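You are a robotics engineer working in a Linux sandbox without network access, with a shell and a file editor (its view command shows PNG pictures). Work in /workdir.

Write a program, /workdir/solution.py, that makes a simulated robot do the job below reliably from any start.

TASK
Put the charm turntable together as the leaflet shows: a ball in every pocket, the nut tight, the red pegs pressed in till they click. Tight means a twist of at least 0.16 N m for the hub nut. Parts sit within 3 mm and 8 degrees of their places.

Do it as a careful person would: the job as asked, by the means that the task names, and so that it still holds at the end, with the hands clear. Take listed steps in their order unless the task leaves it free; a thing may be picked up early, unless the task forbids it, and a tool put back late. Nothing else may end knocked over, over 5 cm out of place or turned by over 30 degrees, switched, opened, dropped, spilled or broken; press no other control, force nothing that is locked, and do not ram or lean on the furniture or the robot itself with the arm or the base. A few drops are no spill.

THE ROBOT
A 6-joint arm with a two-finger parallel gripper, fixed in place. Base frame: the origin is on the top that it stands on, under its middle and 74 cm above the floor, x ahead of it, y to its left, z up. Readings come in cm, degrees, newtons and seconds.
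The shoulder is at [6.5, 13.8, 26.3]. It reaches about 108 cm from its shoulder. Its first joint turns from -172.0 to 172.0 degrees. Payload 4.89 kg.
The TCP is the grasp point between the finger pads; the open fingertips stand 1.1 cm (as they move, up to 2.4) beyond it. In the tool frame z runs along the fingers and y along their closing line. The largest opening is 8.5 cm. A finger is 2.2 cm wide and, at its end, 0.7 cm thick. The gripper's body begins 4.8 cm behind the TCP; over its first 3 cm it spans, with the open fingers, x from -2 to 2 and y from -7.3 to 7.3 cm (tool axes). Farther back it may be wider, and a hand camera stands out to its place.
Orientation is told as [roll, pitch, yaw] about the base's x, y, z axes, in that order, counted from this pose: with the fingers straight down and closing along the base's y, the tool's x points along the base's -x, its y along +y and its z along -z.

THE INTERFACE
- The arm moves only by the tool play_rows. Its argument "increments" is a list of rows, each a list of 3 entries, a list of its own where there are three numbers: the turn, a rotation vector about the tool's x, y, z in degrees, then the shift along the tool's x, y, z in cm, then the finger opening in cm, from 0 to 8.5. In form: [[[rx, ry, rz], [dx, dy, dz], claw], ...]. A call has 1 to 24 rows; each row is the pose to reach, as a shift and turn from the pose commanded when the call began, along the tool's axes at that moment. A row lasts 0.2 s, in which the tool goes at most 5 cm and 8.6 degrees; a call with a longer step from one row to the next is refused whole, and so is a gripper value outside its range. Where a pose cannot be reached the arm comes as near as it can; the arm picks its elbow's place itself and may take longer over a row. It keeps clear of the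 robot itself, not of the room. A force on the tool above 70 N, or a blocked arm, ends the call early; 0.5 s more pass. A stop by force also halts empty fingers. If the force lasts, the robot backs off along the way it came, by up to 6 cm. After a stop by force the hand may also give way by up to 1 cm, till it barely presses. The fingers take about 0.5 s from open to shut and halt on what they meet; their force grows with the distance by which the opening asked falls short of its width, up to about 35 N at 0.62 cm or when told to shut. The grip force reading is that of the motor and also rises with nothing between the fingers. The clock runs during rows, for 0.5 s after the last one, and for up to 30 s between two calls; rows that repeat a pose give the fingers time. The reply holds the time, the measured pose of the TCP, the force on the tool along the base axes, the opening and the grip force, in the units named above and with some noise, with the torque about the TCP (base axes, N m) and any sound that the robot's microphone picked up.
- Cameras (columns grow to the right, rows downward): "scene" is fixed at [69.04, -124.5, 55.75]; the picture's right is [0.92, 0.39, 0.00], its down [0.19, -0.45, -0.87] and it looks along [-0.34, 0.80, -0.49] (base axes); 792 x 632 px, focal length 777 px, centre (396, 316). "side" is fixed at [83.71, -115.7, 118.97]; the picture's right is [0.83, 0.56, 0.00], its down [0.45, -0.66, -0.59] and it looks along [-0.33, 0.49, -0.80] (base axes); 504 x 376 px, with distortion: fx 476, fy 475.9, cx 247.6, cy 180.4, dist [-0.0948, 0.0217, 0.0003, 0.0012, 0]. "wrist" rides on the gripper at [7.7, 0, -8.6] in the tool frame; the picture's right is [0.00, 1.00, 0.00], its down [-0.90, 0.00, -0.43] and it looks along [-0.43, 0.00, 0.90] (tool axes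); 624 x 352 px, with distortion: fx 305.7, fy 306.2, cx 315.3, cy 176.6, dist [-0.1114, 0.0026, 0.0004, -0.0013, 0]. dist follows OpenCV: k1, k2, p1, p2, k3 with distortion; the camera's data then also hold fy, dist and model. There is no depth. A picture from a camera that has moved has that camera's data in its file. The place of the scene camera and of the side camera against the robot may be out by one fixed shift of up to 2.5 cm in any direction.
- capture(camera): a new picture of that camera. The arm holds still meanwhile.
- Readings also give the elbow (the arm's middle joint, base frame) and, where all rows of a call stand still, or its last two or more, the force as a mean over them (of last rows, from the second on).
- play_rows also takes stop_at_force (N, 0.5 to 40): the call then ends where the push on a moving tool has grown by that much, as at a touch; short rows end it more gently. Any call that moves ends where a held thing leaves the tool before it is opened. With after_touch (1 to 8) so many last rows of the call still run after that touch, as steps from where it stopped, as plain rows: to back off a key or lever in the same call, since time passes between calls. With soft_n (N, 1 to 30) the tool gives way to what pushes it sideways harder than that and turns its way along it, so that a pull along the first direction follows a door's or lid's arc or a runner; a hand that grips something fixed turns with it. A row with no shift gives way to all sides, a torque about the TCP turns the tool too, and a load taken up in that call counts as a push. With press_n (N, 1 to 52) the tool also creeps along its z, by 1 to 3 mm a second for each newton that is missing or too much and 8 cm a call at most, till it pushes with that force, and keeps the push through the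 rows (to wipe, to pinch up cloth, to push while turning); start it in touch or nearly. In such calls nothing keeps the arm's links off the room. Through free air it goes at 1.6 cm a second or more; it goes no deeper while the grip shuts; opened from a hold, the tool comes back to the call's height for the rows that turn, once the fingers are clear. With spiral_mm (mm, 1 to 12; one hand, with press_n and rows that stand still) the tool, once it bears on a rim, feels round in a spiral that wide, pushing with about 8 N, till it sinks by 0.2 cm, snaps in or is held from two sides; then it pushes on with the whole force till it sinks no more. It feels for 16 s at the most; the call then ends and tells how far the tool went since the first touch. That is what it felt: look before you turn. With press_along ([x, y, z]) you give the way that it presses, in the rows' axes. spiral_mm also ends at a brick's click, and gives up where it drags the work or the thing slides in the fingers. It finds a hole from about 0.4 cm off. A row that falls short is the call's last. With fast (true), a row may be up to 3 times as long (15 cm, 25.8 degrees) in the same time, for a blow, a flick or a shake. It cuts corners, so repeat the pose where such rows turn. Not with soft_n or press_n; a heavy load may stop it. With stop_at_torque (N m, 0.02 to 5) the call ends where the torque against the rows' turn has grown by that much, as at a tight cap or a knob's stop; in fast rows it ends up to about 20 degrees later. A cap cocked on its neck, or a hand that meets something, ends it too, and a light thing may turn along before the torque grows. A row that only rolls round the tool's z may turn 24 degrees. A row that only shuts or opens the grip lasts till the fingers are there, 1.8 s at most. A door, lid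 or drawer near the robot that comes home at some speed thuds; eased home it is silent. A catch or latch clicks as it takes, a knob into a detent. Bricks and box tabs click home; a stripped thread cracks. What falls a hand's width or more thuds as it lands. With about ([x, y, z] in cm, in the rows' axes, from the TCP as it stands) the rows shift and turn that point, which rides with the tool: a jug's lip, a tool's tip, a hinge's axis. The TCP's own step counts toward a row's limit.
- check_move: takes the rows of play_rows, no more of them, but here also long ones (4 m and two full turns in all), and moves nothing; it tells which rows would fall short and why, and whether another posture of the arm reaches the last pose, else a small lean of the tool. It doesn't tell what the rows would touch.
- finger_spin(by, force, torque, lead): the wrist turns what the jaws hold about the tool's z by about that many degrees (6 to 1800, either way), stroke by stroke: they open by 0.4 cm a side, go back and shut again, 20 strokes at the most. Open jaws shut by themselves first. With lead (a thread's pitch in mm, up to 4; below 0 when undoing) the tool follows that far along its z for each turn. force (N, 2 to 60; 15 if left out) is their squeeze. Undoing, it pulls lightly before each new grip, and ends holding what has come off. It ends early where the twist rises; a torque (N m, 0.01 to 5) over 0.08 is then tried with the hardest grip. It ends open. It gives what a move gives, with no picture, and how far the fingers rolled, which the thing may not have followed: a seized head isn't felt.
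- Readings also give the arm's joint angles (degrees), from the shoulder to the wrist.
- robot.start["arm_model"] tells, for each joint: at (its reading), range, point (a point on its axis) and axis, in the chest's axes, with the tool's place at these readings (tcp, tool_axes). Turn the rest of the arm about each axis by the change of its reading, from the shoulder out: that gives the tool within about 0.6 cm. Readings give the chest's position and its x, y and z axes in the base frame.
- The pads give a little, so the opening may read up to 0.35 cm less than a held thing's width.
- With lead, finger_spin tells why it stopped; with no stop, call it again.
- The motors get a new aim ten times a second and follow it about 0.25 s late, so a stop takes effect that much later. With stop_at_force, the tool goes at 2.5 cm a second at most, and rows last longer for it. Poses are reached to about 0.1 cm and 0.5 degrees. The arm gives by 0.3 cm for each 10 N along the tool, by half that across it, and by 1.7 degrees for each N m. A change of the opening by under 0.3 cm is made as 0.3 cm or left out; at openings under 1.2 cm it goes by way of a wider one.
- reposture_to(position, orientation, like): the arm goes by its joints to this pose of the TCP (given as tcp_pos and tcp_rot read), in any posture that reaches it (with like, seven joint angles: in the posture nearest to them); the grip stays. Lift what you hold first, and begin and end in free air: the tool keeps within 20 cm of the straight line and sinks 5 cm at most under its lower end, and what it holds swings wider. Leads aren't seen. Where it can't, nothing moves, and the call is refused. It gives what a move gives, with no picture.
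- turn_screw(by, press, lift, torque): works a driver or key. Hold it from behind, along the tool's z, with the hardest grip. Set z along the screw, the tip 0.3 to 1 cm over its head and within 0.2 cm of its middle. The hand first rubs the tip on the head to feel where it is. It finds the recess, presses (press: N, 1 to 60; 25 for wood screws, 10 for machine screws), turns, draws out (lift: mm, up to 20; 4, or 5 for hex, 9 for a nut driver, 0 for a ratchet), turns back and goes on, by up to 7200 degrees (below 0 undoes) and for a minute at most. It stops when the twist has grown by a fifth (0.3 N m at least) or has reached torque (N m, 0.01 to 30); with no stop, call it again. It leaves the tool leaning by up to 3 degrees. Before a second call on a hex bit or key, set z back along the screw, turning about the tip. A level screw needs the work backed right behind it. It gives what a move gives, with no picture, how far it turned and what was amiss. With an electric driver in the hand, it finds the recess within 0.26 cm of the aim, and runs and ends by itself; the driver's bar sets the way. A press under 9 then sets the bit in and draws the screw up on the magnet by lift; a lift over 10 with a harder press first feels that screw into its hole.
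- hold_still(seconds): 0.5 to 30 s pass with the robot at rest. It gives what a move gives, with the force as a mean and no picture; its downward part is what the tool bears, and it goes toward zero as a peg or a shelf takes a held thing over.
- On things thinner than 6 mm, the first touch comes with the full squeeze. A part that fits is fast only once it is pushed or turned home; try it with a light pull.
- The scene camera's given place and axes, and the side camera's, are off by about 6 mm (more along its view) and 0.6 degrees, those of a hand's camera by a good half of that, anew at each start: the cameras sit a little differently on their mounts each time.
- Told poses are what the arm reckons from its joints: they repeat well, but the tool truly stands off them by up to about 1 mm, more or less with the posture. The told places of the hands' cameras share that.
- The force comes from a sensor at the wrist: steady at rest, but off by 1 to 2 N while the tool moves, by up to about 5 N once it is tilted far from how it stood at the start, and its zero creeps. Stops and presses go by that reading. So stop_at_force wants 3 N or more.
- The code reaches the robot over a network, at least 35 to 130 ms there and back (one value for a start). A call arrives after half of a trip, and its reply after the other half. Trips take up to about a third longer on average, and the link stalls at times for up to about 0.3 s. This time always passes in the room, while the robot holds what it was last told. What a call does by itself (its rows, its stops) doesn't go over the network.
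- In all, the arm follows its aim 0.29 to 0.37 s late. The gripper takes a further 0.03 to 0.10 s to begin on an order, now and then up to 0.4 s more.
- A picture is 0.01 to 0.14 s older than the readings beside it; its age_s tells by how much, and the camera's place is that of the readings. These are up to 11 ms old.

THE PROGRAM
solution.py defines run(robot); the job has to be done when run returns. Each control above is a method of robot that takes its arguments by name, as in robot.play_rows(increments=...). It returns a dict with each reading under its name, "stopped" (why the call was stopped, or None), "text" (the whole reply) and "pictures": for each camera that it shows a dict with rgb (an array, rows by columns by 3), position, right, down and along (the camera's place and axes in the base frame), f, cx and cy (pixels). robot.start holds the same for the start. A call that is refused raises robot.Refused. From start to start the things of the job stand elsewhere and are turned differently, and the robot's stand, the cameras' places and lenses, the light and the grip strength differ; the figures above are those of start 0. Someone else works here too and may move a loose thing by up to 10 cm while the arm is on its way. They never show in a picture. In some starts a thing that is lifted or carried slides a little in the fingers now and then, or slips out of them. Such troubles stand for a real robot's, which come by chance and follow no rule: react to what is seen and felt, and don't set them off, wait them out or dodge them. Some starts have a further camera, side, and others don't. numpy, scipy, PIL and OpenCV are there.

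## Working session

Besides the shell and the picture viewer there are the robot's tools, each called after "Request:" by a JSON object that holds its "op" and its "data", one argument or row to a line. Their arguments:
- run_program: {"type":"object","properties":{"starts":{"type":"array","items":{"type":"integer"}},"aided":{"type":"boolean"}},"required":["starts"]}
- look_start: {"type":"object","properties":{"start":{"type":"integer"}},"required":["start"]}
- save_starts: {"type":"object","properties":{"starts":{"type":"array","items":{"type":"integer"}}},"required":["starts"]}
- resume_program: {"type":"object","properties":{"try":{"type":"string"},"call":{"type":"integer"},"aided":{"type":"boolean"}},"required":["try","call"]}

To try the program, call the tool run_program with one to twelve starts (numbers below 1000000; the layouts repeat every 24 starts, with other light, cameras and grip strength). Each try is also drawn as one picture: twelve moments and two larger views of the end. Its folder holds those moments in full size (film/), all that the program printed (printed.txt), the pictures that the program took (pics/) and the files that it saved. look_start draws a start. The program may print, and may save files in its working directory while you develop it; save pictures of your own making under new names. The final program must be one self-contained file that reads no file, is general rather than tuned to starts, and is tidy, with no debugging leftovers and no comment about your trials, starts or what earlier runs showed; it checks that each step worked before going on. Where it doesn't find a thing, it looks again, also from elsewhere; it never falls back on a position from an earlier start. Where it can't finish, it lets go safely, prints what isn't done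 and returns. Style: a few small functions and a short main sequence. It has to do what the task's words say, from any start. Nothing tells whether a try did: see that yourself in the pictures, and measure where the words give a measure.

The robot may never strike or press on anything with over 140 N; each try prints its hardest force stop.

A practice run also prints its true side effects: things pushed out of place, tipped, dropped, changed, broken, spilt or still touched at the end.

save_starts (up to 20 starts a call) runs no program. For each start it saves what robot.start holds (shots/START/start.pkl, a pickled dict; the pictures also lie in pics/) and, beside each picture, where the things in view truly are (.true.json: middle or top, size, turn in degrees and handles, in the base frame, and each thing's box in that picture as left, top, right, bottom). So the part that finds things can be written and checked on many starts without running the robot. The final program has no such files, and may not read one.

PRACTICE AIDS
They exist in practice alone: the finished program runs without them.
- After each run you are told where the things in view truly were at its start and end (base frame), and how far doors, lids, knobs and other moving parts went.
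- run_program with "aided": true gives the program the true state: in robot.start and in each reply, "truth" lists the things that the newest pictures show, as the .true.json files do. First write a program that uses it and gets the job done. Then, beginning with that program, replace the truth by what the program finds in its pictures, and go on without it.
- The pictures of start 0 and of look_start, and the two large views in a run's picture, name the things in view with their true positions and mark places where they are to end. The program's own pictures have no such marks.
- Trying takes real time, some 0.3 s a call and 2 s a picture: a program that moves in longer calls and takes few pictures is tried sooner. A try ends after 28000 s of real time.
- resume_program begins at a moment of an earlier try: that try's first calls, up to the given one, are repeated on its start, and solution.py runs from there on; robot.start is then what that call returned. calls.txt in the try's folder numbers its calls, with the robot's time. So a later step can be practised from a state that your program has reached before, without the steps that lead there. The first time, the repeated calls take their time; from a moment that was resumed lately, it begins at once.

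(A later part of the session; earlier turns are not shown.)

```bash
cd /workdir; cut -c1-230 runs/013_start3/trace.txt | sed -n '1,135p'
```

```text
1 find_foot>travel>move 14  t 3.6 [21.77, -46.66, 30.03] [0.1, 0.1, -87.2] F [-0.1, 0.7, -0.1] T [-0.08, -0.01, 0.0] w 8.51 0.2 
2 PIC 0 find_foot>look
3 calibrate>find>overviews>travel>move 2  t 4.8 [21.76, -47.49, 29.96] [0.0, 0.1, -87.1] F [0.0, 0.5, -0.1] T [-0.07, -0.01, 0.0] w 8.51 0.0 
4 PIC 1 calibrate>find>overviews>look
5 calibrate>find>confirm>travel>move 7  t 7.1 [34.5, -62.26, 30.02] [-0.3, -0.1, -46.7] F [-0.2, -0.1, -0.1] T [-0.01, -0.03, 0.0] w 8.51 0.1 
6 PIC 2 calibrate>find>confirm>look
7 calibrate>find>close_look>travel>move 6  t 9.2 [35.97, -64.61, 15.03] [0.0, -0.1, -75.9] F [0.2, 0.2, 0.3] T [-0.01, 0.03, 0.0] w 8.51 0.0 
8 calibrate>find>close_look>travel>move 3  t 10.5 [35.83, -64.66, 7.19] [0.0, 0.2, -76.2] F [0.0, 0.2, 0.3] T [-0.04, 0.01, 0.0] w 8.51 0.1 
9 PIC 3 calibrate>find>close_look>look
     fit close_look ball cage [ 3.576e+01 -6.476e+01  4.000e-02] tilt 0.2 share 0.96 moved [ 0.01 -0.02  0.04] [('TRUE', [35.4, -64.5, 0.8], [0.0, 1.5], 0)] 
10 calibrate>travel>rise>move 3  t 12.0 [35.84, -64.63, 12.05] [0.0, 0.2, -76.2] F [0.0, -0.2, -0.3] T [0.03, 0.0, -0.03] w 8.51 0.1 
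11 calibrate>travel>move 14  t 15.5 [35.8, -64.75, 11.95] [-0.1, -0.1, 14.0] F [-0.2, 0.2, 0.0] T [-0.02, -0.03, -0.01] w 8.51 0.1 
12 calibrate>travel>move 2  t 16.7 [35.7, -64.71, 9.02] [-0.1, -0.1, 13.9] F [-0.1, -0.1, 0.0] T [0.0, -0.02, -0.02] w 8.51 0.1 
13 PIC 4 calibrate>look
14 calibrate>travel>move 3  t 18.1 [35.81, -64.81, 16.99] [0.2, 0.1, 13.9] F [0.2, 0.1, -0.4] T [0.01, 0.01, -0.01] w 8.51 0.1 
15 PIC 5 calibrate>look
16 calibrate>travel>move 14  t 21.7 [40.15, -65.8, 11.98] [0.0, 0.2, -73.2] F [-0.1, -0.1, 0.7] T [0.0, -0.03, 0.01] w 8.51 0.1 
17 PIC 6 calibrate>look
18 calibrate>travel>move 4  t 23.3 [31.13, -62.81, 11.98] [0.0, -0.3, -79.7] F [-0.1, 0.1, -0.1] T [0.01, -0.03, 0.0] w 8.51 0.0 
19 PIC 7 calibrate>look
20 calibrate>travel>move 14  t 26.9 [35.83, -64.71, 16.97] [-0.2, -0.2, -165.9] F [-0.2, 0.0, -0.2] T [-0.02, -0.04, -0.02] w 8.51 0.1 
21 PIC 8 calibrate>look
22 calibrate>travel>move 3  t 28.4 [35.74, -64.77, 8.95] [0.2, 0.2, -166.3] F [-0.3, 0.1, 0.6] T [0.0, -0.03, -0.01] w 8.51 0.1 
23 PIC 9 calibrate>look
     fit calibrate ball cage [ 35.47 -64.46  -0.  ] tilt 0.1 share 0.97 moved [-0.29  0.29 -0.  ] [('TRUE', [35.4, -64.5, 0.8], [0.0, 1.5], 0)] [-0.223 -0.369 -0.063 -0.031 -0.007  0.047]
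24 measure_axis>travel>rise>move 3  t 30.1 [35.77, -64.79, 15.08] [0.3, 0.2, -166.3] F [-0.2, 0.2, -0.4] T [-0.02, -0.05, -0.01] w 8.51 0.0 
25 measure_axis>travel>move 23  t 35.4 [23.14, -49.75, 15.04] [0.1, 0.1, -17.2] F [0.3, -0.5, 0.2] T [0.07, 0.02, -0.01] w 8.51 0.0 
26 measure_axis>travel>move 4  t 37.0 [21.73, -47.56, 15.05] [0.0, 0.1, 2.8] F [-0.1, -0.5, 0.1] T [0.07, -0.03, 0.0] w 8.51 0.0 
27 PIC 10 measure_axis>look
28 measure_axis>travel>move 23  t 42.4 [21.7, -47.53, 15.02] [0.1, 0.1, -149.5] F [-0.1, 0.2, 0.0] T [-0.03, -0.02, -0.01] w 8.51 0.0 
29 measure_axis>travel>move 5  t 44.1 [21.69, -47.54, 14.94] [-0.2, 0.0, -177.4] F [0.0, 0.1, 0.1] T [-0.03, 0.0, -0.01] w 8.51 0.2 
30 PIC 11 measure_axis>look
     fit measure_axis foot [ 21.47 -47.12  -0.07] tilt 0.0 share 0.97 moved [-0.23  0.41 -0.07] [('TRUE', [21.4, -47.1, 4.6], [0.0, 9.2], 0)] 
31 fit_ring>take>grip 3  t 46.0 [21.64, -47.49, 14.94] [-0.2, 0.0, -177.4] F [0.0, -0.1, 0.2] T [0.02, -0.02, -0.01] w 3.61 0.0 
32 fit_ring>take>find>confirm>travel>rise>move 5  t 47.9 [21.7, -47.49, 30.04] [-0.2, 0.0, -177.4] F [-0.4, 0.3, -0.4] T [-0.04, -0.07, -0.02] w 3.61 0.1 
33 fit_ring>take>find>confirm>travel>move 17  t 52.0 [11.65, -62.07, 30.0] [0.1, 0.1, -67.4] F [-0.4, 0.5, -0.2] T [-0.06, -0.06, -0.02] w 3.61 0.1 
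34 PIC 12 fit_ring>take>find>confirm>look
35 fit_ring>take>find>close_look>travel>move 6  t 54.1 [11.85, -64.63, 15.04] [-0.3, -0.2, -96.5] F [-0.2, 0.4, 0.1] T [-0.07, -0.04, -0.01] w 3.61 0.1 
36 fit_ring>take>find>close_look>travel>move 3  t 55.4 [11.85, -64.67, 7.19] [0.3, -0.1, -97.0] F [0.0, 0.2, 0.2] T [-0.05, -0.02, -0.01] w 3.61 0.0 
37 PIC 13 fit_ring>take>find>close_look>look
     fit close_look race ring [ 11.8  -64.56   0.9 ] tilt 0.0 share 0.96 moved [ 0.  0. -0.] [('TRUE', [11.7, -64.6, 1.2], [0.9, 1.4], 0)] 
38 fit_ring>take>move 2  t 56.8 [11.78, -64.61, 7.2] [0.0, 0.2, -96.4] F [0.0, 0.2, 0.0] T [-0.04, -0.01, 0.0] w 3.61 0.1 
39 fit_ring>take>move 9 {'stop_at_force': 5} t 59.3 [11.86, -64.56, 3.23] [0.0, 0.3, -97.0] F [0.0, 0.2, 0.0] T [-0.05, 0.0, 0.01] w 3.61 0.2 
40 fit_ring>take>settle>move 2  t 60.5 [11.76, -64.54, 3.15] [0.0, -0.5, -97.0] F [-0.3, 0.2, -0.2] T [-0.02, -0.06, 0.0] w 3.61 0.0 
41 fit_ring>take>settle>move 2  t 61.6 [11.74, -64.53, 3.23] [0.0, 0.1, -96.6] F [-0.1, -0.2, -0.1] T [0.02, -0.04, 0.0] w 3.61 0.1 
42 fit_ring>take>settle>move 2  t 62.7 [11.83, -64.6, 3.23] [0.0, 0.1, -96.6] F [-0.3, -0.1, 0.0] T [0.01, -0.06, 0.0] w 3.61 0.1 
43 fit_ring>take>settle>move 2  t 63.9 [11.83, -64.59, 3.22] [0.0, 0.1, -97.1] F [0.0, 0.0, -0.1] T [0.0, 0.0, 0.0] w 3.61 0.1 
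44 fit_ring>take>grip 3  t 66.2 [11.81, -64.58, 3.16] [-0.2, -0.2, -97.2] F [0.6, 0.1, 0.3] T [-0.01, -0.07, -0.03] w 4.9 0.1 
45 fit_ring>take>move 6  t 68.1 [11.83, -64.52, 5.12] [-0.2, -0.2, -97.2] F [-0.3, 0.3, -3.1] T [-0.05, -0.05, -0.01] w 5.55 0.0 
46 fit_ring>bring>travel>rise>move 5  t 69.9 [11.74, -64.58, 15.03] [-0.2, -0.2, -97.2] F [-0.3, 0.0, -2.8] T [-0.03, -0.03, -0.01] w 5.55 0.1 
47 fit_ring>bring>travel>move 10  t 72.6 [21.42, -47.1, 14.99] [-0.1, -0.1, -87.4] F [0.0, -0.1, -2.9] T [0.03, -0.02, 0.0] w 5.55 0.0 
48 fit_ring>bring>travel>move 3  t 74.0 [21.52, -47.08, 12.29] [-0.1, -0.1, -87.4] F [-0.3, -0.2, -2.7] T [0.01, -0.05, 0.0] w 5.55 0.0 
49 PIC 14 fit_ring>bring>in_hand>look
     fit in_hand race ring [ 21.56 -46.99  10.03] tilt 0.8 share 0.92 moved [0.05 0.08 0.  ] [('TRUE', [21.5, -47.1, 10.4], [10.0, 10.7], 1)] 
50 fit_ring>bring>settle>move 2  t 75.2 [21.44, -47.27, 12.29] [-0.8, 0.0, -87.4] F [0.1, 0.0, -2.9] T [-0.02, 0.01, 0.01] w 5.55 0.1 
51 fit_ring>bring>settle>move 2  t 76.3 [21.43, -47.28, 12.21] [-1.1, 0.5, -87.4] F [0.0, 0.2, -2.9] T [-0.03, 0.0, 0.0] w 5.55 0.1 
52 fit_ring>bring>settle>move 2  t 77.5 [21.48, -47.2, 12.32] [-0.7, 0.4, -87.8] F [-0.4, 0.3, -2.9] T [-0.04, -0.06, 0.01] w 5.55 0.0 
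53 fit_ring>bring>settle>move 2  t 78.6 [21.47, -47.21, 12.22] [-0.7, 0.4, -87.3] F [-0.2, 0.1, -2.9] T [-0.01, -0.04, 0.01] w 5.55 0.1 
54 fit_ring>lower>move 23 {'stop_at_force': 4.0} t 84.0 [21.44, -47.22, 6.86] [-0.7, 0.4, -87.3] F [0.1, 0.2, -2.5] T [-0.02, 0.01, 0.02] w 5.55 0.0 
55 fit_ring>lower>move 10 {'stop_at_force': 4.0} t 86.7 [21.48, -47.27, 4.96] [-0.5, 0.3, -87.2] F [0.4, 0.9, -0.4] T [-0.05, -0.04, 0.03] w 6.0 0.0 ["stopped in row 10: the force on the tool changed by as much as was asked; the c
56 fit_ring>move 2  t 87.7 [21.47, -47.26, 5.24] [-0.4, 0.2, -87.2] F [-1.3, 2.6, 5.1] T [-0.04, -0.26, 0.04] w 5.4 0.9 ['stopped in row 1: the held thing left the tool; the commanded pose is now the measured one']
57 fit_ring>let_go>move 2  t 88.9 [21.48, -47.28, 5.34] [-0.5, 0.2, -87.2] F [-0.1, 0.3, -0.3] T [-0.03, 0.0, -0.01] w 5.4 0.0 
58 fit_ring>let_go>grip 3  t 90.4 [21.49, -47.27, 5.48] [-0.3, 0.2, -87.2] F [-0.4, 1.5, 3.8] T [-0.05, -0.12, 0.02] w 3.61 0.1 
59 fit_ring>let_go>rise>move 6  t 92.4 [21.52, -47.26, 14.84] [-0.5, 0.2, -87.2] F [-0.3, 0.4, -0.1] T [-0.06, -0.06, 0.0] w 3.61 0.0 
60 fit_ring>seated>travel>move 2  t 93.5 [21.54, -49.16, 14.97] [0.3, 0.1, -87.7] F [-0.2, 0.4, -0.3] T [-0.07, -0.02, 0.01] w 3.61 0.0 
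61 PIC 15 fit_ring>seated>look
     fit seated race ring [ 21.39 -47.16   2.52] tilt 0.8 share 0.97 moved [-0.07 -0.04 -0.08] [('TRUE', [21.3, -47.2, 2.9], [2.6, 3.1], 0)] 
62 fit_on_spindle>take>grip 3  t 95.2 [21.53, -49.16, 14.97] [0.3, 0.1, -87.7] F [-0.1, 0.4, -0.2] T [-0.06, 0.0, 0.0] w 4.48 0.0 
63 fit_on_spindle>take>find>confirm>travel>rise>move 5  t 97.0 [21.6, -49.11, 30.07] [0.2, 0.1, -87.7] F [0.1, 0.2, -0.4] T [0.0, 0.01, -0.01] w 4.48 0.0 
64 fit_on_spindle>take>find>confirm>travel>move 7  t 99.1 [34.61, -62.16, 29.93] [-0.2, 0.0, -46.6] F [-0.2, 0.4, -0.1] T [-0.08, -0.02, -0.01] w 4.48 0.1 
65 PIC 16 fit_on_spindle>take>find>confirm>look
66 fit_on_spindle>take>find>close_look>travel>move 6  t 101.2 [35.53, -64.61, 14.97] [0.1, 0.0, -76.0] F [-0.4, 0.0, -0.4] T [0.0, -0.06, 0.03] w 4.48 0.1 
67 fit_on_spindle>take>find>close_look>travel>move 3  t 102.5 [35.53, -64.53, 7.23] [0.1, -0.1, -76.5] F [0.2, 0.3, 0.2] T [-0.04, 0.04, 0.02] w 4.48 0.1 
68 PIC 17 fit_on_spindle>take>find>close_look>look
     fit close_look ball cage [ 35.44 -64.46  -0.  ] tilt 0.0 share 0.97 moved [ 0.  0. -0.] [('TRUE', [35.4, -64.5, 0.8], [0.0, 1.5], 0)] 
69 fit_on_spindle>take>move 2  t 103.9 [35.48, -64.47, 7.25] [-0.2, 0.4, -76.5] F [0.0, -0.1, -0.3] T [0.03, 0.0, 0.02] w 4.48 0.2 
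70 fit_on_spindle>take>move 10 {'stop_at_force': 5} t 106.6 [35.42, -64.49, 3.17] [0.1, -0.1, -76.0] F [-0.1, -0.1, 0.1] T [0.0, -0.02, 0.01] w 4.48 0.1 
71 fit_on_spindle>take>settle>move 2  t 107.7 [35.42, -64.49, 3.18] [0.1, -0.1, -76.5] F [-0.1, 0.4, 0.0] T [-0.06, -0.01, 0.02] w 4.48 0.0 
72 fit_on_spindle>take>settle>move 2  t 108.9 [35.48, -64.42, 3.18] [0.1, -0.1, -76.5] F [-0.1, 0.2, 0.0] T [-0.04, -0.03, 0.01] w 4.48 0.1 
73 fit_on_spindle>take>settle>move 2  t 110.0 [35.45, -64.47, 3.22] [-0.2, 0.3, -76.0] F [-0.1, 0.3, -0.2] T [-0.03, -0.01, 0.01] w 4.48 0.1 
74 fit_on_spindle>take>settle>move 2  t 111.2 [35.44, -64.47, 3.23] [0.1, -0.1, -76.5] F [0.1, -0.1, -0.2] T [0.02, 0.0, 0.03] w 4.48 0.1 
75 fit_on_spindle>take>grip 3  t 112.7 [35.45, -64.47, 3.22] [0.1, -0.1, -76.5] F [-0.2, 0.6, 1.3] T [-0.07, 0.16, -0.02] w 3.15 30.8 
76 fit_on_spindle>take>move 6  t 114.7 [35.43, -64.42, 5.21] [0.1, -0.1, -76.5] F [0.0, 0.0, -1.0] T [-0.01, -0.01, -0.01] w 3.15 31.2 
77 fit_on_spindle>bring>travel>rise>move 5  t 116.5 [35.4, -64.41, 15.01] [0.1, -0.1, -76.5] F [0.0, 0.0, -1.0] T [0.0, 0.0, -0.01] w 3.15 31.0 
78 fit_on_spindle>bring>travel>move 11  t 119.4 [21.54, -47.1, 14.96] [0.0, 0.0, -87.3] F [-0.1, 0.0, -1.0] T [0.0, -0.02, 0.0] w 3.15 31.0 
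79 fit_on_spindle>bring>travel>move 2  t 120.5 [21.45, -47.2, 13.07] [0.0, 0.0, -87.8] F [0.1, 0.2, -0.6] T [-0.01, 0.0, 0.01] w 3.15 31.1 
80 PIC 18 fit_on_spindle>bring>in_hand>look
     fit in_hand ball cage [ 21.49 -47.19   9.83] tilt 0.3 share 0.96 moved [ 0.04 -0.   -0.02] [('TRUE', [21.5, -47.3, 10.7], [9.9, 11.4], 0)] 
81 fit_on_spindle>bring>settle>move 2  t 121.8 [21.43, -47.15, 13.03] [0.0, 0.0, -87.3] F [-0.2, -0.2, -0.7] T [0.03, -0.03, 0.01] w 3.15 30.7 
82 fit_on_spindle>bring>settle>move 2  t 122.9 [21.43, -47.14, 12.98] [-0.2, 0.3, -87.7] F [-0.3, -0.3, -1.0] T [0.05, -0.07, 0.0] w 3.15 30.8 
83 fit_on_spindle>bring>settle>move 2  t 124.1 [21.42, -47.14, 13.06] [-0.2, 0.3, -87.7] F [-0.1, 0.0, -0.8] T [0.01, -0.03, 0.0] w 3.15 30.4 
84 fit_on_spindle>slide_on>lower>move 23 {'stop_at_force': 4.0} t 129.4 [21.42, -47.14, 7.75] [-0.2, 0.3, -87.7] F [-0.1, -0.2, -0.2] T [0.03, -0.01, 0.01] w 3.15 30.2 
85 fit_on_spindle>slide_on>lower>move 8 {'stop_at_force': 4.0} t 131.7 [21.42, -47.16, 6.28] [-0.1, 0.3, -87.7] F [-0.3, 0.5, 0.3] T [-0.02, -0.08, 0.01] w 3.15 30.9 ["stopped in row 8: the force on the tool changed by as much as 
86 fit_on_spindle>let_go>move 2  t 132.8 [21.41, -47.16, 6.4] [-0.2, 0.3, -87.7] F [-0.3, -0.2, -0.2] T [0.02, -0.04, 0.01] w 3.15 30.3 
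87 fit_on_spindle>let_go>grip 3  t 134.3 [21.41, -47.16, 6.4] [-0.2, 0.3, -87.7] F [-0.3, -0.1, 0.2] T [0.01, -0.05, 0.01] w 4.48 0.1 
88 fit_on_spindle>let_go>rise>move 6  t 136.3 [21.41, -47.11, 15.03] [-0.2, 0.3, -87.7] F [-0.2, 0.2, -0.3] T [-0.03, -0.04, -0.03] w 4.48 0.0 
89 fit_on_spindle>seated>travel>move 2  t 137.4 [21.53, -49.13, 14.95] [0.1, -0.1, -87.7] F [-0.3, 0.3, -0.4] T [-0.05, -0.04, -0.02] w 4.48 0.0 
90 PIC 19 fit_on_spindle>seated>look
     fit seated ball cage [ 21.43 -47.13   3.01] tilt 0.1 share 0.99 moved [-0.04 -0.01 -0.09] [('TRUE', [21.4, -47.2, 3.9], [3.1, 4.6], 0)] 
91 fit_balls>take>grip 3  t 139.1 [21.53, -49.13, 14.94] [0.1, -0.1, -87.7] F [-0.2, 0.3, -0.1] T [-0.03, -0.03, -0.01] w 2.89 0.1 
92 fit_balls>take>find>confirm>travel>rise>move 5  t 141.2 [21.58, -49.16, 30.03] [0.1, -0.1, -87.7] F [-0.2, 0.4, -0.5] T [-0.05, -0.04, 0.0] w 2.89 0.2 
93 fit_balls>take>find>confirm>travel>move 9  t 143.8 [36.26, -40.0, 29.98] [0.2, 0.0, -38.1] F [-0.4, -0.2, -0.1] T [0.03, -0.07, -0.01] w 2.89 0.0 
94 PIC 20 fit_balls>take>find>confirm>look
95 fit_balls>take>find>close_look>travel>move 19  t 148.4 [37.83, -42.24, 15.0] [-0.1, -0.1, -163.3] F [-0.2, 0.2, 0.2] T [-0.01, -0.03, 0.0] w 2.89 0.1 
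96 fit_balls>take>find>close_look>travel>move 3  t 149.8 [37.79, -42.22, 7.94] [-0.1, -0.1, -163.2] F [-0.4, -0.2, 0.2] T [0.02, -0.06, 0.02] w 2.89 0.0 
97 PIC 21 fit_balls>take>find>close_look>look
98 fit_balls>take>move 2  t 151.0 [37.63, -42.2, 8.08] [0.0, -0.1, -163.2] F [-0.2, -0.1, 0.2] T [0.04, -0.03, -0.01] w 2.89 0.2 
99 fit_balls>take>move 10 {'stop_at_force': 5} t 153.8 [37.66, -42.17, 3.89] [0.2, 0.0, -162.8] F [0.0, 0.3, 0.4] T [-0.05, -0.01, 0.01] w 2.89 0.1 
100 fit_balls>take>settle>move 2  t 154.9 [37.56, -42.26, 3.98] [0.2, 0.0, -162.8] F [-0.3, 0.3, 0.0] T [-0.06, -0.05, 0.01] w 2.89 0.1 
101 fit_balls>take>settle>move 2  t 156.0 [37.59, -42.13, 4.02] [-0.3, -0.2, -163.3] F [-0.3, 0.2, -0.2] T [-0.03, -0.06, -0.02] w 2.89 0.1 
102 fit_balls>take>settle>move 2  t 157.2 [37.59, -42.22, 3.99] [0.2, 0.0, -162.8] F [-0.2, 0.2, -0.1] T [-0.02, -0.01, -0.02] w 2.89 0.0 
103 fit_balls>take>settle>move 2  t 158.3 [37.61, -42.21, 3.99] [0.2, 0.0, -162.8] F [-0.2, 0.2, -0.1] T [-0.02, -0.03, 0.0] w 2.89 0.0 
104 fit_balls>take>grip 3  t 159.9 [37.61, -42.2, 3.98] [0.0, 0.5, -162.8] F [-0.4, 0.2, 0.1] T [-0.01, -0.05, 0.0] w 1.6 16.6 
105 fit_balls>take>move 6  t 161.8 [37.59, -42.19, 5.97] [0.0, 0.5, -162.8] F [-0.2, -0.2, -0.7] T [0.03, -0.05, -0.01] w 1.6 16.0 
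106 fit_balls>seated>travel>rise>move 4  t 163.3 [37.57, -42.16, 14.95] [0.0, 0.5, -162.8] F [-0.5, 0.1, -0.5] T [-0.02, -0.07, 0.0] w 1.6 16.6 
107 fit_balls>seated>travel>move 12  t 166.5 [21.57, -49.05, 15.09] [-0.5, 0.2, -87.8] F [-0.1, 0.4, -0.5] T [-0.04, -0.01, 0.01] w 1.6 16.8 
108 PIC 22 fit_balls>seated>look
     fit seated ball cage [ 21.43 -47.14   3.02] tilt 0.2 share 0.99 moved [-0.03 -0.02 -0.08] [('TRUE', [21.4, -47.2, 3.9], [3.1, 4.6], 0)] 
109 fit_balls>travel>move 6  t 168.5 [24.9, -44.41, 14.97] [0.3, 0.4, -116.3] F [-0.6, -0.4, -0.1] T [0.06, -0.08, -0.02] w 1.6 17.1 
110 fit_balls>travel>move 3  t 169.9 [24.88, -44.4, 7.51] [0.1, 0.7, -116.3] F [-0.4, -0.2, 0.3] T [0.05, -0.07, 0.01] w 1.6 16.3 
111 fit_balls>settle>move 2  t 171.0 [24.89, -44.39, 7.5] [-0.1, 0.2, -116.8] F [-0.6, 0.1, 0.2] T [0.0, -0.09, 0.01] w 1.6 16.9 
112 fit_balls>settle>move 2  t 172.2 [24.88, -44.4, 7.49] [0.1, 0.7, -116.3] F [-0.4, 0.0, -0.3] T [-0.01, -0.07, 0.0] w 1.6 16.7 
113 fit_balls>settle>move 2  t 173.3 [24.89, -44.38, 7.48] [-0.1, 0.2, -116.3] F [-0.3, 0.1, -0.1] T [-0.01, -0.05, 0.02] w 1.6 16.4 
114 fit_balls>settle>move 2  t 174.4 [24.88, -44.39, 7.47] [0.1, 0.7, -116.3] F [-0.3, -0.1, 0.0] T [0.01, -0.06, 0.02] w 1.6 16.7 
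115 fit_balls>lower>move 8 {'stop_at_force': 3} t 176.5 [24.89, -44.43, 6.33] [0.1, 0.7, -116.3] F [-0.1, 0.1, 1.0] T [-0.03, -0.02, 0.01] w 1.6 16.0 ["stopped in row 7: the force on the tool changed by as much as was asked; the c
116 fit_balls>let_go>move 2  t 177.6 [24.87, -44.43, 6.42] [0.1, 0.7, -116.3] F [-0.3, 0.1, -0.3] T [-0.01, -0.03, 0.0] w 1.6 16.2 
117 fit_balls>let_go>grip 3  t 179.2 [24.87, -44.43, 6.42] [0.1, 0.7, -116.3] F [-0.3, 0.1, -0.1] T [-0.03, -0.04, 0.01] w 2.36 0.1 
118 fit_balls>let_go>rise>move 6  t 181.1 [24.87, -44.43, 15.04] [0.1, 0.7, -116.3] F [-0.5, 0.1, -0.3] T [-0.02, -0.08, -0.02] w 2.36 0.2 
119 fit_balls>take>grip 3  t 182.4 [24.87, -44.43, 15.03] [0.1, 0.7, -116.3] F [-0.5, 0.0, -0.4] T [-0.01, -0.07, -0.02] w 2.96 0.1 
120 fit_balls>take>find>close_look>travel>move 9  t 185.0 [37.79, -37.98, 14.9] [0.0, 0.3, -66.1] F [-0.6, -0.2, -0.1] T [0.03, -0.1, -0.01] w 2.96 0.0 
121 fit_balls>take>find>close_look>travel>move 3  t 186.3 [37.76, -37.95, 8.02] [0.2, -0.2, -65.6] F [-0.5, -0.1, 0.2] T [0.02, -0.11, 0.02] w 2.96 0.0 
122 PIC 23 fit_balls>take>find>close_look>look
123 fit_balls>take>move 2  t 187.6 [37.87, -38.07, 7.95] [-0.3, 0.0, -65.6] F [-0.6, 0.3, 0.0] T [-0.05, -0.08, 0.01] w 2.96 0.1 
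124 fit_balls>take>move 9 {'stop_at_force': 5} t 190.1 [37.87, -38.06, 4.01] [-0.3, 0.0, -65.6] F [-0.5, 0.2, 0.3] T [-0.04, -0.09, 0.02] w 2.96 0.1 
125 fit_balls>take>settle>move 2  t 191.3 [37.86, -38.07, 4.01] [0.2, 0.1, -66.1] F [-0.7, 0.0, 0.3] T [0.01, -0.11, 0.01] w 2.96 0.1 
```

```bash
cd /workdir; sed -n '70,76p' runs/013_start3/calls.txt | cut -c1-300; grep -n "fit_on_spindle\|fit_nut\|fit_pegs\|  fit " runs/013_start3/trace.txt | awk -F: '$1>300' | cut -d: -f2- | grep -v "settle\|travel" | cut -c1-330
```

```text
70 106.6 s play_rows
71 107.7 s play_rows
72 108.9 s play_rows
73 110.0 s play_rows
74 111.2 s play_rows
75 112.7 s play_rows
76 114.7 s play_rows
     fit seated ball cage [ 21.47 -47.13   3.09] tilt 1.2 share 0.69 moved [ 0.01 -0.01 -0.01] [('TRUE', [21.4, -47.2, 3.9], [3.1, 4.6], 0)] 
287 fit_on_spindle>take>grip 3  t 424.8 [21.57, -49.13, 14.97] [0.0, 0.3, -87.5] F [-0.4, 0.6, -0.2] T [-0.06, -0.07, -0.01] w 5.24 0.1 
289 PIC 38 fit_on_spindle>take>find>overviews>look
291 PIC 39 fit_on_spindle>take>find>overviews>look
293 PIC 40 fit_on_spindle>take>find>overviews>look
295 PIC 41 fit_on_spindle>take>find>overviews>look
297 PIC 42 fit_on_spindle>take>find>overviews>look
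300 PIC 43 fit_on_spindle>take>find>confirm>look
303 PIC 44 fit_on_spindle>take>find>close_look>look
     fit close_look platter [ 21.76 -27.07  -0.05] tilt 0.0 share 0.93 moved [-0.    0.   -0.05] [('TRUE', [21.7, -27.1, 1.3], [0.0, 2.6], 0)] 
304 fit_on_spindle>take>move 2  t 454.0 [21.74, -27.11, 7.2] [0.3, -0.3, -85.5] F [-0.4, 0.1, 0.3] T [0.02, -0.09, 0.0] w 5.24 0.1 
305 fit_on_spindle>take>move 9 {'stop_at_force': 5} t 456.6 [21.78, -27.02, 3.24] [0.0, 0.2, -84.9] F [-0.6, 0.1, -0.1] T [-0.02, -0.12, 0.01] w 5.24 0.0 
310 fit_on_spindle>take>grip 3  t 462.7 [21.75, -27.07, 3.24] [0.0, 0.2, -85.2] F [-0.6, -0.5, -0.1] T [0.04, -0.12, 0.0] w 3.99 30.6 
311 fit_on_spindle>take>move 6  t 464.6 [21.76, -27.05, 5.23] [0.0, 0.2, -85.2] F [-0.6, -0.1, -2.3] T [0.04, -0.1, -0.01] w 3.99 30.0 
315 PIC 45 fit_on_spindle>bring>in_hand>look
     fit in_hand platter [ 21.6  -47.13   9.84] tilt 0.4 share 1.00 moved [ 0.05 -0.05  0.01] [('TRUE', [21.5, -47.2, 11.2], [9.9, 12.5], 0)] 
320 fit_on_spindle>slide_on>lower>move 23 {'stop_at_force': 4.0} t 480.2 [21.42, -47.06, 7.96] [-0.6, 0.5, -87.2] F [-0.1, 0.1, -2.1] T [0.0, -0.04, 0.01] w 3.99 30.3 ["stopped in row 23: the force on the tool changed by as much as was asked; the commanded pose now lies on the row's line, as far along as the tool got"]
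321 fit_on_spindle>let_go>move 2  t 481.3 [21.4, -47.08, 8.02] [-0.6, 0.5, -87.2] F [-0.2, -0.1, -2.1] T [0.03, -0.06, 0.01] w 3.99 30.3 
322 fit_on_spindle>let_go>grip 3  t 482.9 [21.39, -47.08, 8.02] [-0.6, 0.5, -87.2] F [-0.2, -0.1, -0.2] T [0.04, -0.06, 0.01] w 5.24 0.1 
323 fit_on_spindle>let_go>rise>move 5  t 484.6 [21.38, -47.05, 15.02] [-0.6, 0.5, -87.2] F [-0.7, 0.1, -0.4] T [0.01, -0.13, -0.02] w 5.24 0.0 
325 PIC 46 fit_on_spindle>seated>look
     fit seated platter [ 21.44 -47.08   4.63] tilt 0.6 share 0.97 moved [-0.03  0.04 -0.07] [('TRUE', [21.4, -47.2, 6.0], [4.7, 7.3], 0)] 
326 fit_on_spindle>take>grip 3  t 487.4 [21.56, -49.16, 15.02] [0.0, -0.4, -87.7] F [-0.3, 0.3, 0.1] T [-0.02, -0.06, 0.01] w 4.14 0.1 
329 PIC 47 fit_on_spindle>take>find>confirm>look
331 PIC 48 fit_on_spindle>take>find>confirm>look
334 PIC 49 fit_on_spindle>take>find>close_look>look
     fit close_look washer [ 14.97 -86.48   2.1 ] tilt 0.0 share 1.00 moved [-0. -0.  0.] [('TRUE', [14.9, -86.5, 2.3], [2.1, 2.5], 0)] 
335 fit_on_spindle>take>move 2  t 499.7 [15.0, -86.52, 8.39] [0.0, 0.4, -92.8] F [-0.3, -0.1, -0.4] T [0.0, -0.08, 0.0] w 4.14 0.1 
336 fit_on_spindle>take>move 10 {'stop_at_force': 5} t 502.4 [14.99, -86.52, 4.33] [0.0, -0.3, -92.8] F [-0.4, 0.1, 0.3] T [0.02, -0.08, 0.01] w 4.14 0.0 
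341 fit_on_spindle>take>grip 3  t 508.5 [15.05, -86.46, 4.35] [0.0, 0.1, -93.2] F [-0.4, 0.0, 0.2] T [0.02, -0.12, -0.01] w 2.55 30.6 
342 fit_on_spindle>take>move 6  t 510.4 [14.97, -86.51, 6.31] [0.0, 0.2, -93.2] F [-0.3, 0.0, -0.7] T [0.02, -0.06, 0.01] w 2.55 31.1 
346 PIC 50 fit_on_spindle>bring>in_hand>look
     fit in_hand washer [ 21.47 -47.02   9.82] tilt 0.4 share 0.93 moved [0.03 0.04 0.  ] [('TRUE', [21.4, -47.1, 10.1], [9.9, 10.3], 0)] 
351 fit_on_spindle>slide_on>lower>move 13 {'stop_at_force': 4.0} t 525.4 [21.45, -47.08, 9.78] [0.0, 0.5, -87.6] F [-0.6, 0.6, -0.3] T [0.0, -0.04, 0.02] w 2.55 31.5 ["stopped in row 12: the force on the tool changed by as much as was asked; the commanded pose now lies on the row's line, as far along as the tool got"]
352 fit_on_spindle>let_go>move 2  t 526.6 [21.49, -47.11, 9.98] [0.1, 0.4, -87.6] F [-0.4, 0.3, -0.2] T [-0.01, -0.06, -0.01] w 2.55 30.5 
353 fit_on_spindle>let_go>grip 3  t 528.1 [21.48, -47.11, 9.98] [0.1, 0.4, -87.6] F [-0.3, 0.0, 0.1] T [0.03, -0.06, 0.0] w 4.07 0.0 
354 fit_on_spindle>let_go>rise>move 4  t 529.6 [21.46, -47.11, 14.96] [0.1, 0.4, -87.6] F [-0.4, 0.1, -0.4] T [0.02, -0.09, 0.0] w 4.07 0.0 
356 PIC 51 fit_on_spindle>seated>look
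     fit seated washer [ 21.42 -47.11   7.02] tilt 1.9 share 1.00 moved [-0.05  0.01 -0.28] [('TRUE', [21.4, -47.1, 7.5], [7.3, 7.7], 0)] 
357 fit_nut>take>grip 3  t 532.2 [21.58, -49.1, 15.03] [0.0, -0.3, -87.6] F [-0.2, 0.5, 0.0] T [-0.03, -0.06, 0.0] w 4.41 0.0 
360 PIC 52 fit_nut>take>find>confirm>look
363 PIC 53 fit_nut>take>find>close_look>look
     fit close_look hub nut [ 42.45 -51.59  -0.  ] tilt 0.0 share 0.91 moved [ 0. -0. -0.] [('TRUE', [42.4, -51.7, 0.9], [0.0, 1.7], 0)] 
364 fit_nut>take>move 2  t 541.8 [42.39, -51.63, 6.81] [-0.3, -0.2, -67.0] F [-0.3, 0.1, 0.1] T [0.01, -0.09, 0.01] w 4.41 0.0 
365 fit_nut>take>move 10 {'stop_at_force': 5} t 544.5 [42.49, -51.57, 2.71] [0.2, -0.1, -67.0] F [-0.4, 0.1, 0.2] T [-0.01, -0.08, 0.01] w 4.41 0.1 
370 fit_nut>take>grip 3  t 550.6 [42.41, -51.64, 2.76] [0.2, 0.2, -67.0] F [-0.6, -0.1, 0.1] T [0.05, -0.1, 0.0] w 2.96 30.8 
371 fit_nut>take>move 6  t 552.5 [42.42, -51.62, 4.76] [0.2, 0.2, -67.0] F [-0.7, -0.1, -0.4] T [0.05, -0.13, 0.0] w 2.96 30.6 
375 PIC 54 fit_nut>bring>in_hand>look
     fit in_hand hub nut [ 21.35 -47.08   9.8 ] tilt 0.2 share 0.75 moved [-0.02  0.04 -0.  ] [('TRUE', [21.4, -47.1, 10.7], [9.8, 11.6], 1)] 
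380 fit_nut>lower>move 8 {'stop_at_force': 4.0} t 565.0 [21.5, -47.22, 11.91] [-0.1, 0.0, -17.4] F [-0.2, -0.1, 0.9] T [-0.01, -0.07, 0.02] w 2.96 30.5 ["stopped in row 6: the force on the tool changed by as much as was asked; the commanded pose now lies on the row's line, as far along as the tool got"]
381 fit_nut 21 {'press_n': 5} t 569.9 [21.42, -47.11, 11.23] [-0.2, 0.0, -164.5] F [-3.9, 3.6, 3.5] T [0.0, -0.12, 0.04] w 2.96 30.5 
382 fit_nut 0 {'by': 1800, 'lead': 1.25, 'torque': 0.24} t 632.5 [21.39, -47.11, 10.83] [-0.5, 0.3, 125.8] F [-0.1, -0.1, -0.3] T [0.03, -0.02, 0.02] w 4.45 0.1 ['fingers rolled: 970.0', 'strokes: 6']
383 fit_nut 0 {'by': 1800, 'lead': 1.25, 'torque': 0.24} t 696.2 [21.41, -47.14, 10.41] [-0.5, 0.4, 125.8] F [-0.1, -0.2, 0.0] T [0.03, -0.04, 0.01] w 4.41 0.0 ['fingers rolled: 900.0', 'strokes: 6']
384 fit_nut 0 {'by': 1800, 'lead': 1.25, 'torque': 0.24} t 731.1 [21.35, -47.03, 10.31] [0.7, 0.4, -68.7] F [-0.4, -0.2, 0.0] T [0.03, -0.09, 0.0] w 4.41 0.1 ['fingers rolled: 226.0', 'strokes: 4', 'stopped: the twist at the wrist rose to the torque asked for']
385 fit_nut>rise>move 4  t 732.6 [21.36, -47.02, 14.99] [0.7, 0.4, -68.7] F [0.0, -0.2, -0.6] T [0.05, -0.06, -0.01] w 4.41 0.1 
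386 fit_pegs>take>grip 3  t 734.2 [21.36, -47.02, 14.99] [0.7, 0.4, -68.7] F [-0.1, 0.2, -0.6] T [0.0, -0.07, -0.01] w 2.7 0.2 
389 PIC 55 fit_pegs>take>find>confirm>look
392 PIC 56 fit_pegs>take>find>close_look>look
     fit close_look peg [ 30.57 -81.1    0.8 ] tilt 0.0 share 0.91 moved [-0. -0. -0.] [('TRUE', [30.5, -81.2, 2.9], [0.8, 5.0], 0)] 
393 fit_pegs>take>move 2  t 743.9 [30.6, -81.14, 8.22] [0.3, -0.1, -82.5] F [0.0, -0.2, -0.1] T [0.02, -0.03, 0.01] w 2.7 0.0 
394 fit_pegs>take>move 9 {'stop_at_force': 5} t 746.4 [30.57, -81.08, 4.29] [0.3, -0.1, -82.4] F [-0.3, 0.0, 0.2] T [0.0, -0.08, 0.02] w 2.7 0.1 
399 fit_pegs>take>grip 3  t 752.5 [30.55, -81.11, 4.19] [0.3, -0.1, -82.5] F [-0.2, 0.3, 0.0] T [-0.01, -0.07, 0.02] w 1.37 30.7 
400 fit_pegs>take>move 6  t 754.5 [30.57, -81.09, 6.14] [0.3, -0.1, -82.5] F [-0.4, -0.1, -0.6] T [0.02, -0.09, 0.0] w 1.37 30.7 
403 PIC 57 fit_pegs>seated>look
     fit seated platter [ 21.44 -47.08   4.62] tilt 0.5 share 0.91 moved [-0.02  0.05 -0.08] [('TRUE', [21.4, -47.1, 6.0], [4.7, 7.3], 0)] 
406 PIC 58 fit_pegs>bring>in_hand>look
     fit in_hand peg [ 25.34 -43.13   6.26] tilt 0.2 share 0.36 moved [ 0.   -0.01 -0.  ] [('TRUE', [25.3, -43.2, 8.4], [6.3, 10.6], 0)] 
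```

```bash
cd /workdir; cat > solution.py <<'E'
def run(robot):
    f=open('trace.txt','w')
    def go(tag,rows):
        r=robot.play_rows(increments=rows); print(tag,r['tcp_pos'],r['tcp_rot'],r['joint angles'],file=f,flush=True)
    def mv(tag,w,d,n=1,hold=1):
        rows=[[[a*k/n for a in w],[a*k/n for a in d],8.0] for k in range(1,n+1)]
        go(tag,rows+rows[-1:]*hold)
    mv('down',[0,0,0],[0,0,12],4)
    for k in range(2): mv('zero',[0,0,0],[0,0,0])
    for s in (1,-1):
        for k in range(6): mv(f'rz{s*0.1}',[0,0,s*0.1],[0,0,0])
    for s in (1,-1):
        for k in range(6): mv(f'x{s*0.02}',[0,0,0],[s*0.02,0,0])
    for s in (1,-1):
        for k in range(6): mv(f'y{s*0.02}',[0,0,0],[0,s*0.02,0])
    for s in (1,-1,1,-1):
        mv(f'x{s*1}',[0,0,0],[s*1,0,0],2)
    for s in (1,-1,1,-1):
        mv(f'y{s*1}',[0,0,0],[0,s*1,0],2)
    for s in (1,-1,1,-1):
        mv(f'z{s*1}',[0,0,0],[0,0,s*1],2)
    for s in (1,-1,1,-1):
        mv(f'rx{s*2}',[2*s,0,0],[0,0,0],2)
    for s in (1,-1,1,-1):
        mv(f'ry{s*2}',[0,2*s,0],[0,0,0],2)
E
```

```text
(no output)
```

Request:
{"op": "run_program", "data": {
  "starts": [5],
  "aided": true
}}

```text
start 5: the program ran to its end; ended at 69 s after 59 calls; force stops 0; side effects: none; picture: runs/014_start5/film.png
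truly, at the start (base frame, cm): turntable foot middle [23.3, -49.2, 4.6], turned 99.0 degrees; race ring middle [19.6, -66.6, 1.2], turned 77.0 degrees; ball cage middle [42.3, -65.0, 0.8], turned 87.0 degrees; steel ball middle [39.4, -28.3, 1.9], turned 97.0 degrees; steel ball middle [38.9, -24.2, 1.9], turned 97.0 degrees; steel ball middle [38.4, -20.0, 1.9], turned 97.0 degrees; steel ball middle [37.9, -15.8, 1.9], turned 97.0 degrees; steel ball middle [35.3, -28.8, 1.9], turned 97.0 degrees; steel ball middle [34.7, -24.7, 1.9], turned 97.0 degrees; steel ball middle [34.2, -20.5, 1.9], turned 97.0 degrees; steel ball middle [33.7, -16.3, 1.9], turned 97.0 degrees; turntable platter middle [20.8, -29.9, 1.3], turned 84.0 degrees; brass washer middle [24.3, -83.1, 2.3], turned 96.0 degrees; hub nut middle [37.9, -35.7, 0.9], turned 125.0 degrees; charm peg middle [45.7, -80.9, 2.9], turned 96.0 degrees; charm peg middle [40.7, -81.4, 2.9], turned 96.0 degrees
truly, at the end (base frame, cm): turntable foot middle [23.3, -49.2, 4.6], turned 99.0 degrees; race ring middle [19.6, -66.6, 1.2], turned 77.0 degrees; ball cage middle [42.3, -65.0, 0.8], turned 87.0 degrees; steel ball middle [39.4, -28.3, 1.9], turned 97.0 degrees; steel ball middle [38.9, -24.2, 1.9], turned 97.0 degrees; steel ball middle [38.4, -20.0, 1.9], turned 97.0 degrees; steel ball middle [37.9, -15.8, 1.9], turned 97.0 degrees; steel ball middle [35.3, -28.8, 1.9], turned 97.0 degrees; steel ball middle [34.7, -24.7, 1.9], turned 97.0 degrees; steel ball middle [34.2, -20.5, 1.9], turned 97.0 degrees; steel ball middle [33.7, -16.3, 1.9], turned 97.0 degrees; turntable platter middle [20.8, -29.9, 1.3], turned 84.0 degrees; brass washer middle [24.3, -83.1, 2.3], turned 96.0 degrees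; hub nut middle [37.9, -35.7, 0.9], turned 125.0 degrees; charm peg middle [45.7, -80.9, 2.9], turned 96.0 degrees; charm peg middle [40.7, -81.4, 2.9], turned 96.0 degrees
```

```bash
cd /workdir; cat runs/014_start5/trace.txt
```

```text
down [40.93, -49.9, 20.87] [0.0, 0.0, 0.0] [-67.7, 22.2, 0.0, 99.4, 121.7, 90.0, -67.7]
zero [40.93, -49.89, 20.88] [0.0, 0.0, 0.0] [-67.7, 22.2, 0.0, 99.4, 121.6, 90.0, -67.7]
zero [40.93, -49.89, 20.88] [0.0, 0.0, 0.0] [-67.7, 22.2, 0.0, 99.4, 121.6, 90.0, -67.7]
rz0.1 [40.93, -49.89, 20.88] [0.0, 0.0, 0.0] [-67.7, 22.2, 0.0, 99.4, 121.6, 90.0, -67.7]
rz0.1 [40.93, -49.89, 20.88] [0.0, 0.0, 0.0] [-67.7, 22.2, 0.0, 99.4, 121.6, 90.0, -67.7]
rz0.1 [40.93, -49.89, 20.88] [0.0, 0.0, 0.0] [-67.7, 22.2, 0.0, 99.4, 121.6, 90.0, -67.7]
rz0.1 [40.93, -49.89, 20.88] [0.0, 0.0, -0.5] [-67.7, 22.2, 0.0, 99.4, 121.6, 90.0, -67.2]
rz0.1 [40.93, -49.89, 20.88] [0.0, 0.0, -0.5] [-67.7, 22.2, 0.0, 99.4, 121.6, 90.0, -67.2]
rz0.1 [40.93, -49.89, 20.88] [0.0, 0.0, -0.5] [-67.7, 22.2, 0.0, 99.4, 121.6, 90.0, -67.2]
rz-0.1 [40.93, -49.89, 20.88] [0.0, 0.0, -0.5] [-67.7, 22.2, 0.0, 99.4, 121.6, 90.0, -67.2]
rz-0.1 [40.93, -49.89, 20.88] [0.0, 0.0, -0.5] [-67.7, 22.2, 0.0, 99.4, 121.6, 90.0, -67.2]
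rz-0.1 [40.93, -49.89, 20.88] [0.0, 0.0, -0.5] [-67.7, 22.2, 0.0, 99.4, 121.6, 90.0, -67.2]
rz-0.1 [40.93, -49.89, 20.88] [0.0, 0.0, -0.5] [-67.7, 22.2, 0.0, 99.4, 121.6, 90.0, -67.2]
rz-0.1 [40.93, -49.89, 20.88] [0.0, 0.0, 0.0] [-67.7, 22.2, 0.0, 99.4, 121.6, 90.0, -67.7]
rz-0.1 [40.93, -49.89, 20.88] [0.0, 0.0, 0.0] [-67.7, 22.2, 0.0, 99.4, 121.6, 90.0, -67.7]
x0.02 [40.93, -49.89, 20.88] [0.0, 0.0, 0.0] [-67.7, 22.2, 0.0, 99.4, 121.6, 90.0, -67.7]
x0.02 [40.93, -49.89, 20.88] [0.0, 0.0, 0.0] [-67.7, 22.2, 0.0, 99.4, 121.6, 90.0, -67.7]
x0.02 [40.86, -49.85, 20.87] [0.0, 0.0, 0.0] [-67.8, 22.1, 0.0, 99.6, 121.7, 90.0, -67.8]
x0.02 [40.87, -49.86, 20.87] [0.0, 0.0, 0.0] [-67.8, 22.1, 0.0, 99.6, 121.7, 90.0, -67.8]
x0.02 [40.87, -49.86, 20.87] [0.0, 0.0, 0.0] [-67.8, 22.1, 0.0, 99.6, 121.7, 90.0, -67.8]
x0.02 [40.87, -49.85, 20.87] [0.0, 0.0, 0.0] [-67.8, 22.1, 0.0, 99.6, 121.7, 90.0, -67.8]
x-0.02 [40.87, -49.86, 20.87] [0.0, 0.0, 0.0] [-67.8, 22.1, 0.0, 99.6, 121.7, 90.0, -67.8]
x-0.02 [40.87, -49.86, 20.87] [0.0, 0.0, 0.0] [-67.8, 22.1, 0.0, 99.6, 121.7, 90.0, -67.8]
x-0.02 [40.87, -49.86, 20.87] [0.0, 0.0, 0.0] [-67.8, 22.1, 0.0, 99.6, 121.7, 90.0, -67.8]
x-0.02 [40.87, -49.85, 20.87] [0.0, 0.0, 0.0] [-67.8, 22.1, 0.0, 99.6, 121.7, 90.0, -67.8]
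x-0.02 [40.95, -49.93, 20.87] [0.0, 0.0, 0.0] [-67.7, 22.2, 0.0, 99.4, 121.6, 90.0, -67.7]
x-0.02 [40.95, -49.93, 20.87] [0.0, 0.0, 0.0] [-67.7, 22.2, 0.0, 99.4, 121.6, 90.0, -67.7]
y0.02 [40.95, -49.93, 20.87] [0.0, 0.0, 0.0] [-67.7, 22.2, 0.0, 99.4, 121.6, 90.0, -67.7]
y0.02 [40.95, -49.93, 20.87] [0.0, 0.0, 0.0] [-67.7, 22.2, 0.0, 99.4, 121.6, 90.0, -67.7]
y0.02 [40.95, -49.93, 20.87] [0.0, 0.0, 0.0] [-67.7, 22.2, 0.0, 99.4, 121.6, 90.0, -67.7]
y0.02 [40.91, -49.77, 20.86] [0.0, 0.0, 0.0] [-67.7, 22.1, 0.0, 99.7, 121.7, 90.0, -67.7]
y0.02 [40.91, -49.77, 20.86] [0.0, 0.0, 0.0] [-67.7, 22.1, 0.0, 99.7, 121.7, 90.0, -67.7]
y0.02 [40.91, -49.77, 20.86] [0.0, 0.0, 0.0] [-67.7, 22.1, 0.0, 99.7, 121.7, 90.0, -67.7]
y-0.02 [40.91, -49.77, 20.86] [0.0, 0.0, 0.0] [-67.7, 22.1, 0.0, 99.7, 121.7, 90.0, -67.7]
y-0.02 [40.91, -49.77, 20.86] [0.0, 0.0, 0.0] [-67.7, 22.1, 0.0, 99.7, 121.7, 90.0, -67.7]
y-0.02 [40.91, -49.77, 20.86] [0.0, 0.0, 0.0] [-67.7, 22.1, 0.0, 99.7, 121.7, 90.0, -67.7]
y-0.02 [40.94, -49.92, 20.86] [0.0, 0.0, 0.0] [-67.7, 22.2, 0.0, 99.4, 121.6, 90.0, -67.7]
y-0.02 [40.94, -49.92, 20.86] [0.0, 0.0, 0.0] [-67.7, 22.2, 0.0, 99.4, 121.7, 90.0, -67.7]
y-0.02 [40.94, -49.92, 20.86] [0.0, 0.0, 0.0] [-67.7, 22.2, 0.0, 99.4, 121.7, 90.0, -67.7]
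x1 [39.93, -49.87, 20.82] [0.0, 0.0, 0.0] [-68.6, 21.5, 0.0, 100.5, 122.0, 90.0, -68.6]
x-1 [40.98, -49.9, 20.85] [0.0, 0.0, 0.0] [-67.7, 22.2, 0.0, 99.4, 121.7, 90.0, -67.7]
x1 [39.95, -49.89, 20.79] [0.0, 0.0, 0.0] [-68.6, 21.6, 0.0, 100.5, 122.1, 90.0, -68.6]
x-1 [40.94, -49.88, 20.83] [0.0, 0.0, 0.0] [-67.7, 22.2, 0.0, 99.5, 121.7, 90.0, -67.7]
y1 [40.93, -48.87, 20.87] [0.0, 0.0, 0.0] [-67.3, 21.2, 0.0, 100.9, 122.1, 90.0, -67.3]
y-1 [40.94, -49.89, 20.84] [0.0, 0.0, 0.0] [-67.7, 22.2, 0.0, 99.5, 121.7, 90.0, -67.7]
y1 [40.92, -48.9, 20.81] [0.0, 0.0, 0.0] [-67.4, 21.2, 0.0, 101.0, 122.2, 90.0, -67.3]
y-1 [40.91, -49.9, 20.84] [0.0, 0.0, 0.0] [-67.7, 22.2, 0.0, 99.5, 121.7, 90.0, -67.7]
z1 [40.93, -49.87, 19.86] [0.0, 0.0, 0.0] [-67.7, 22.9, 0.0, 100.2, 123.0, 90.0, -67.7]
z-1 [40.91, -49.89, 20.82] [0.0, 0.0, 0.0] [-67.7, 22.2, 0.0, 99.5, 121.7, 90.0, -67.7]
z1 [40.91, -49.87, 19.85] [0.0, 0.0, 0.0] [-67.7, 22.9, 0.0, 100.2, 123.0, 90.0, -67.7]
z-1 [40.92, -49.89, 20.87] [0.0, 0.0, 0.0] [-67.7, 22.2, 0.0, 99.5, 121.7, 90.0, -67.7]
rx2 [40.95, -49.88, 20.82] [-2.0, 0.2, 0.0] [-67.3, 21.7, 0.0, 100.8, 124.3, 90.9, -67.3]
rx-2 [40.96, -49.93, 20.83] [0.1, 0.0, 0.0] [-67.7, 22.3, 0.0, 99.4, 121.6, 89.9, -67.7]
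rx2 [40.93, -49.85, 20.88] [-2.0, 0.2, 0.0] [-67.3, 21.6, 0.0, 100.8, 124.2, 90.9, -67.3]
rx-2 [40.95, -49.9, 20.9] [0.1, 0.0, 0.0] [-67.7, 22.2, 0.0, 99.3, 121.4, 89.9, -67.7]
ry2 [40.96, -49.88, 20.87] [0.0, 1.9, 0.0] [-67.0, 22.7, 0.0, 98.6, 120.5, 91.8, -66.9]
ry-2 [40.94, -49.89, 20.88] [0.1, 0.0, 0.0] [-67.7, 22.2, 0.0, 99.4, 121.5, 89.9, -67.7]
ry2 [40.93, -49.89, 20.86] [0.1, 1.7, 0.0] [-67.1, 22.6, 0.0, 98.6, 120.5, 91.6, -67.1]
ry-2 [40.92, -49.88, 20.86] [-0.2, 0.0, 0.0] [-67.7, 22.1, 0.0, 99.6, 121.9, 90.1, -67.7]
```

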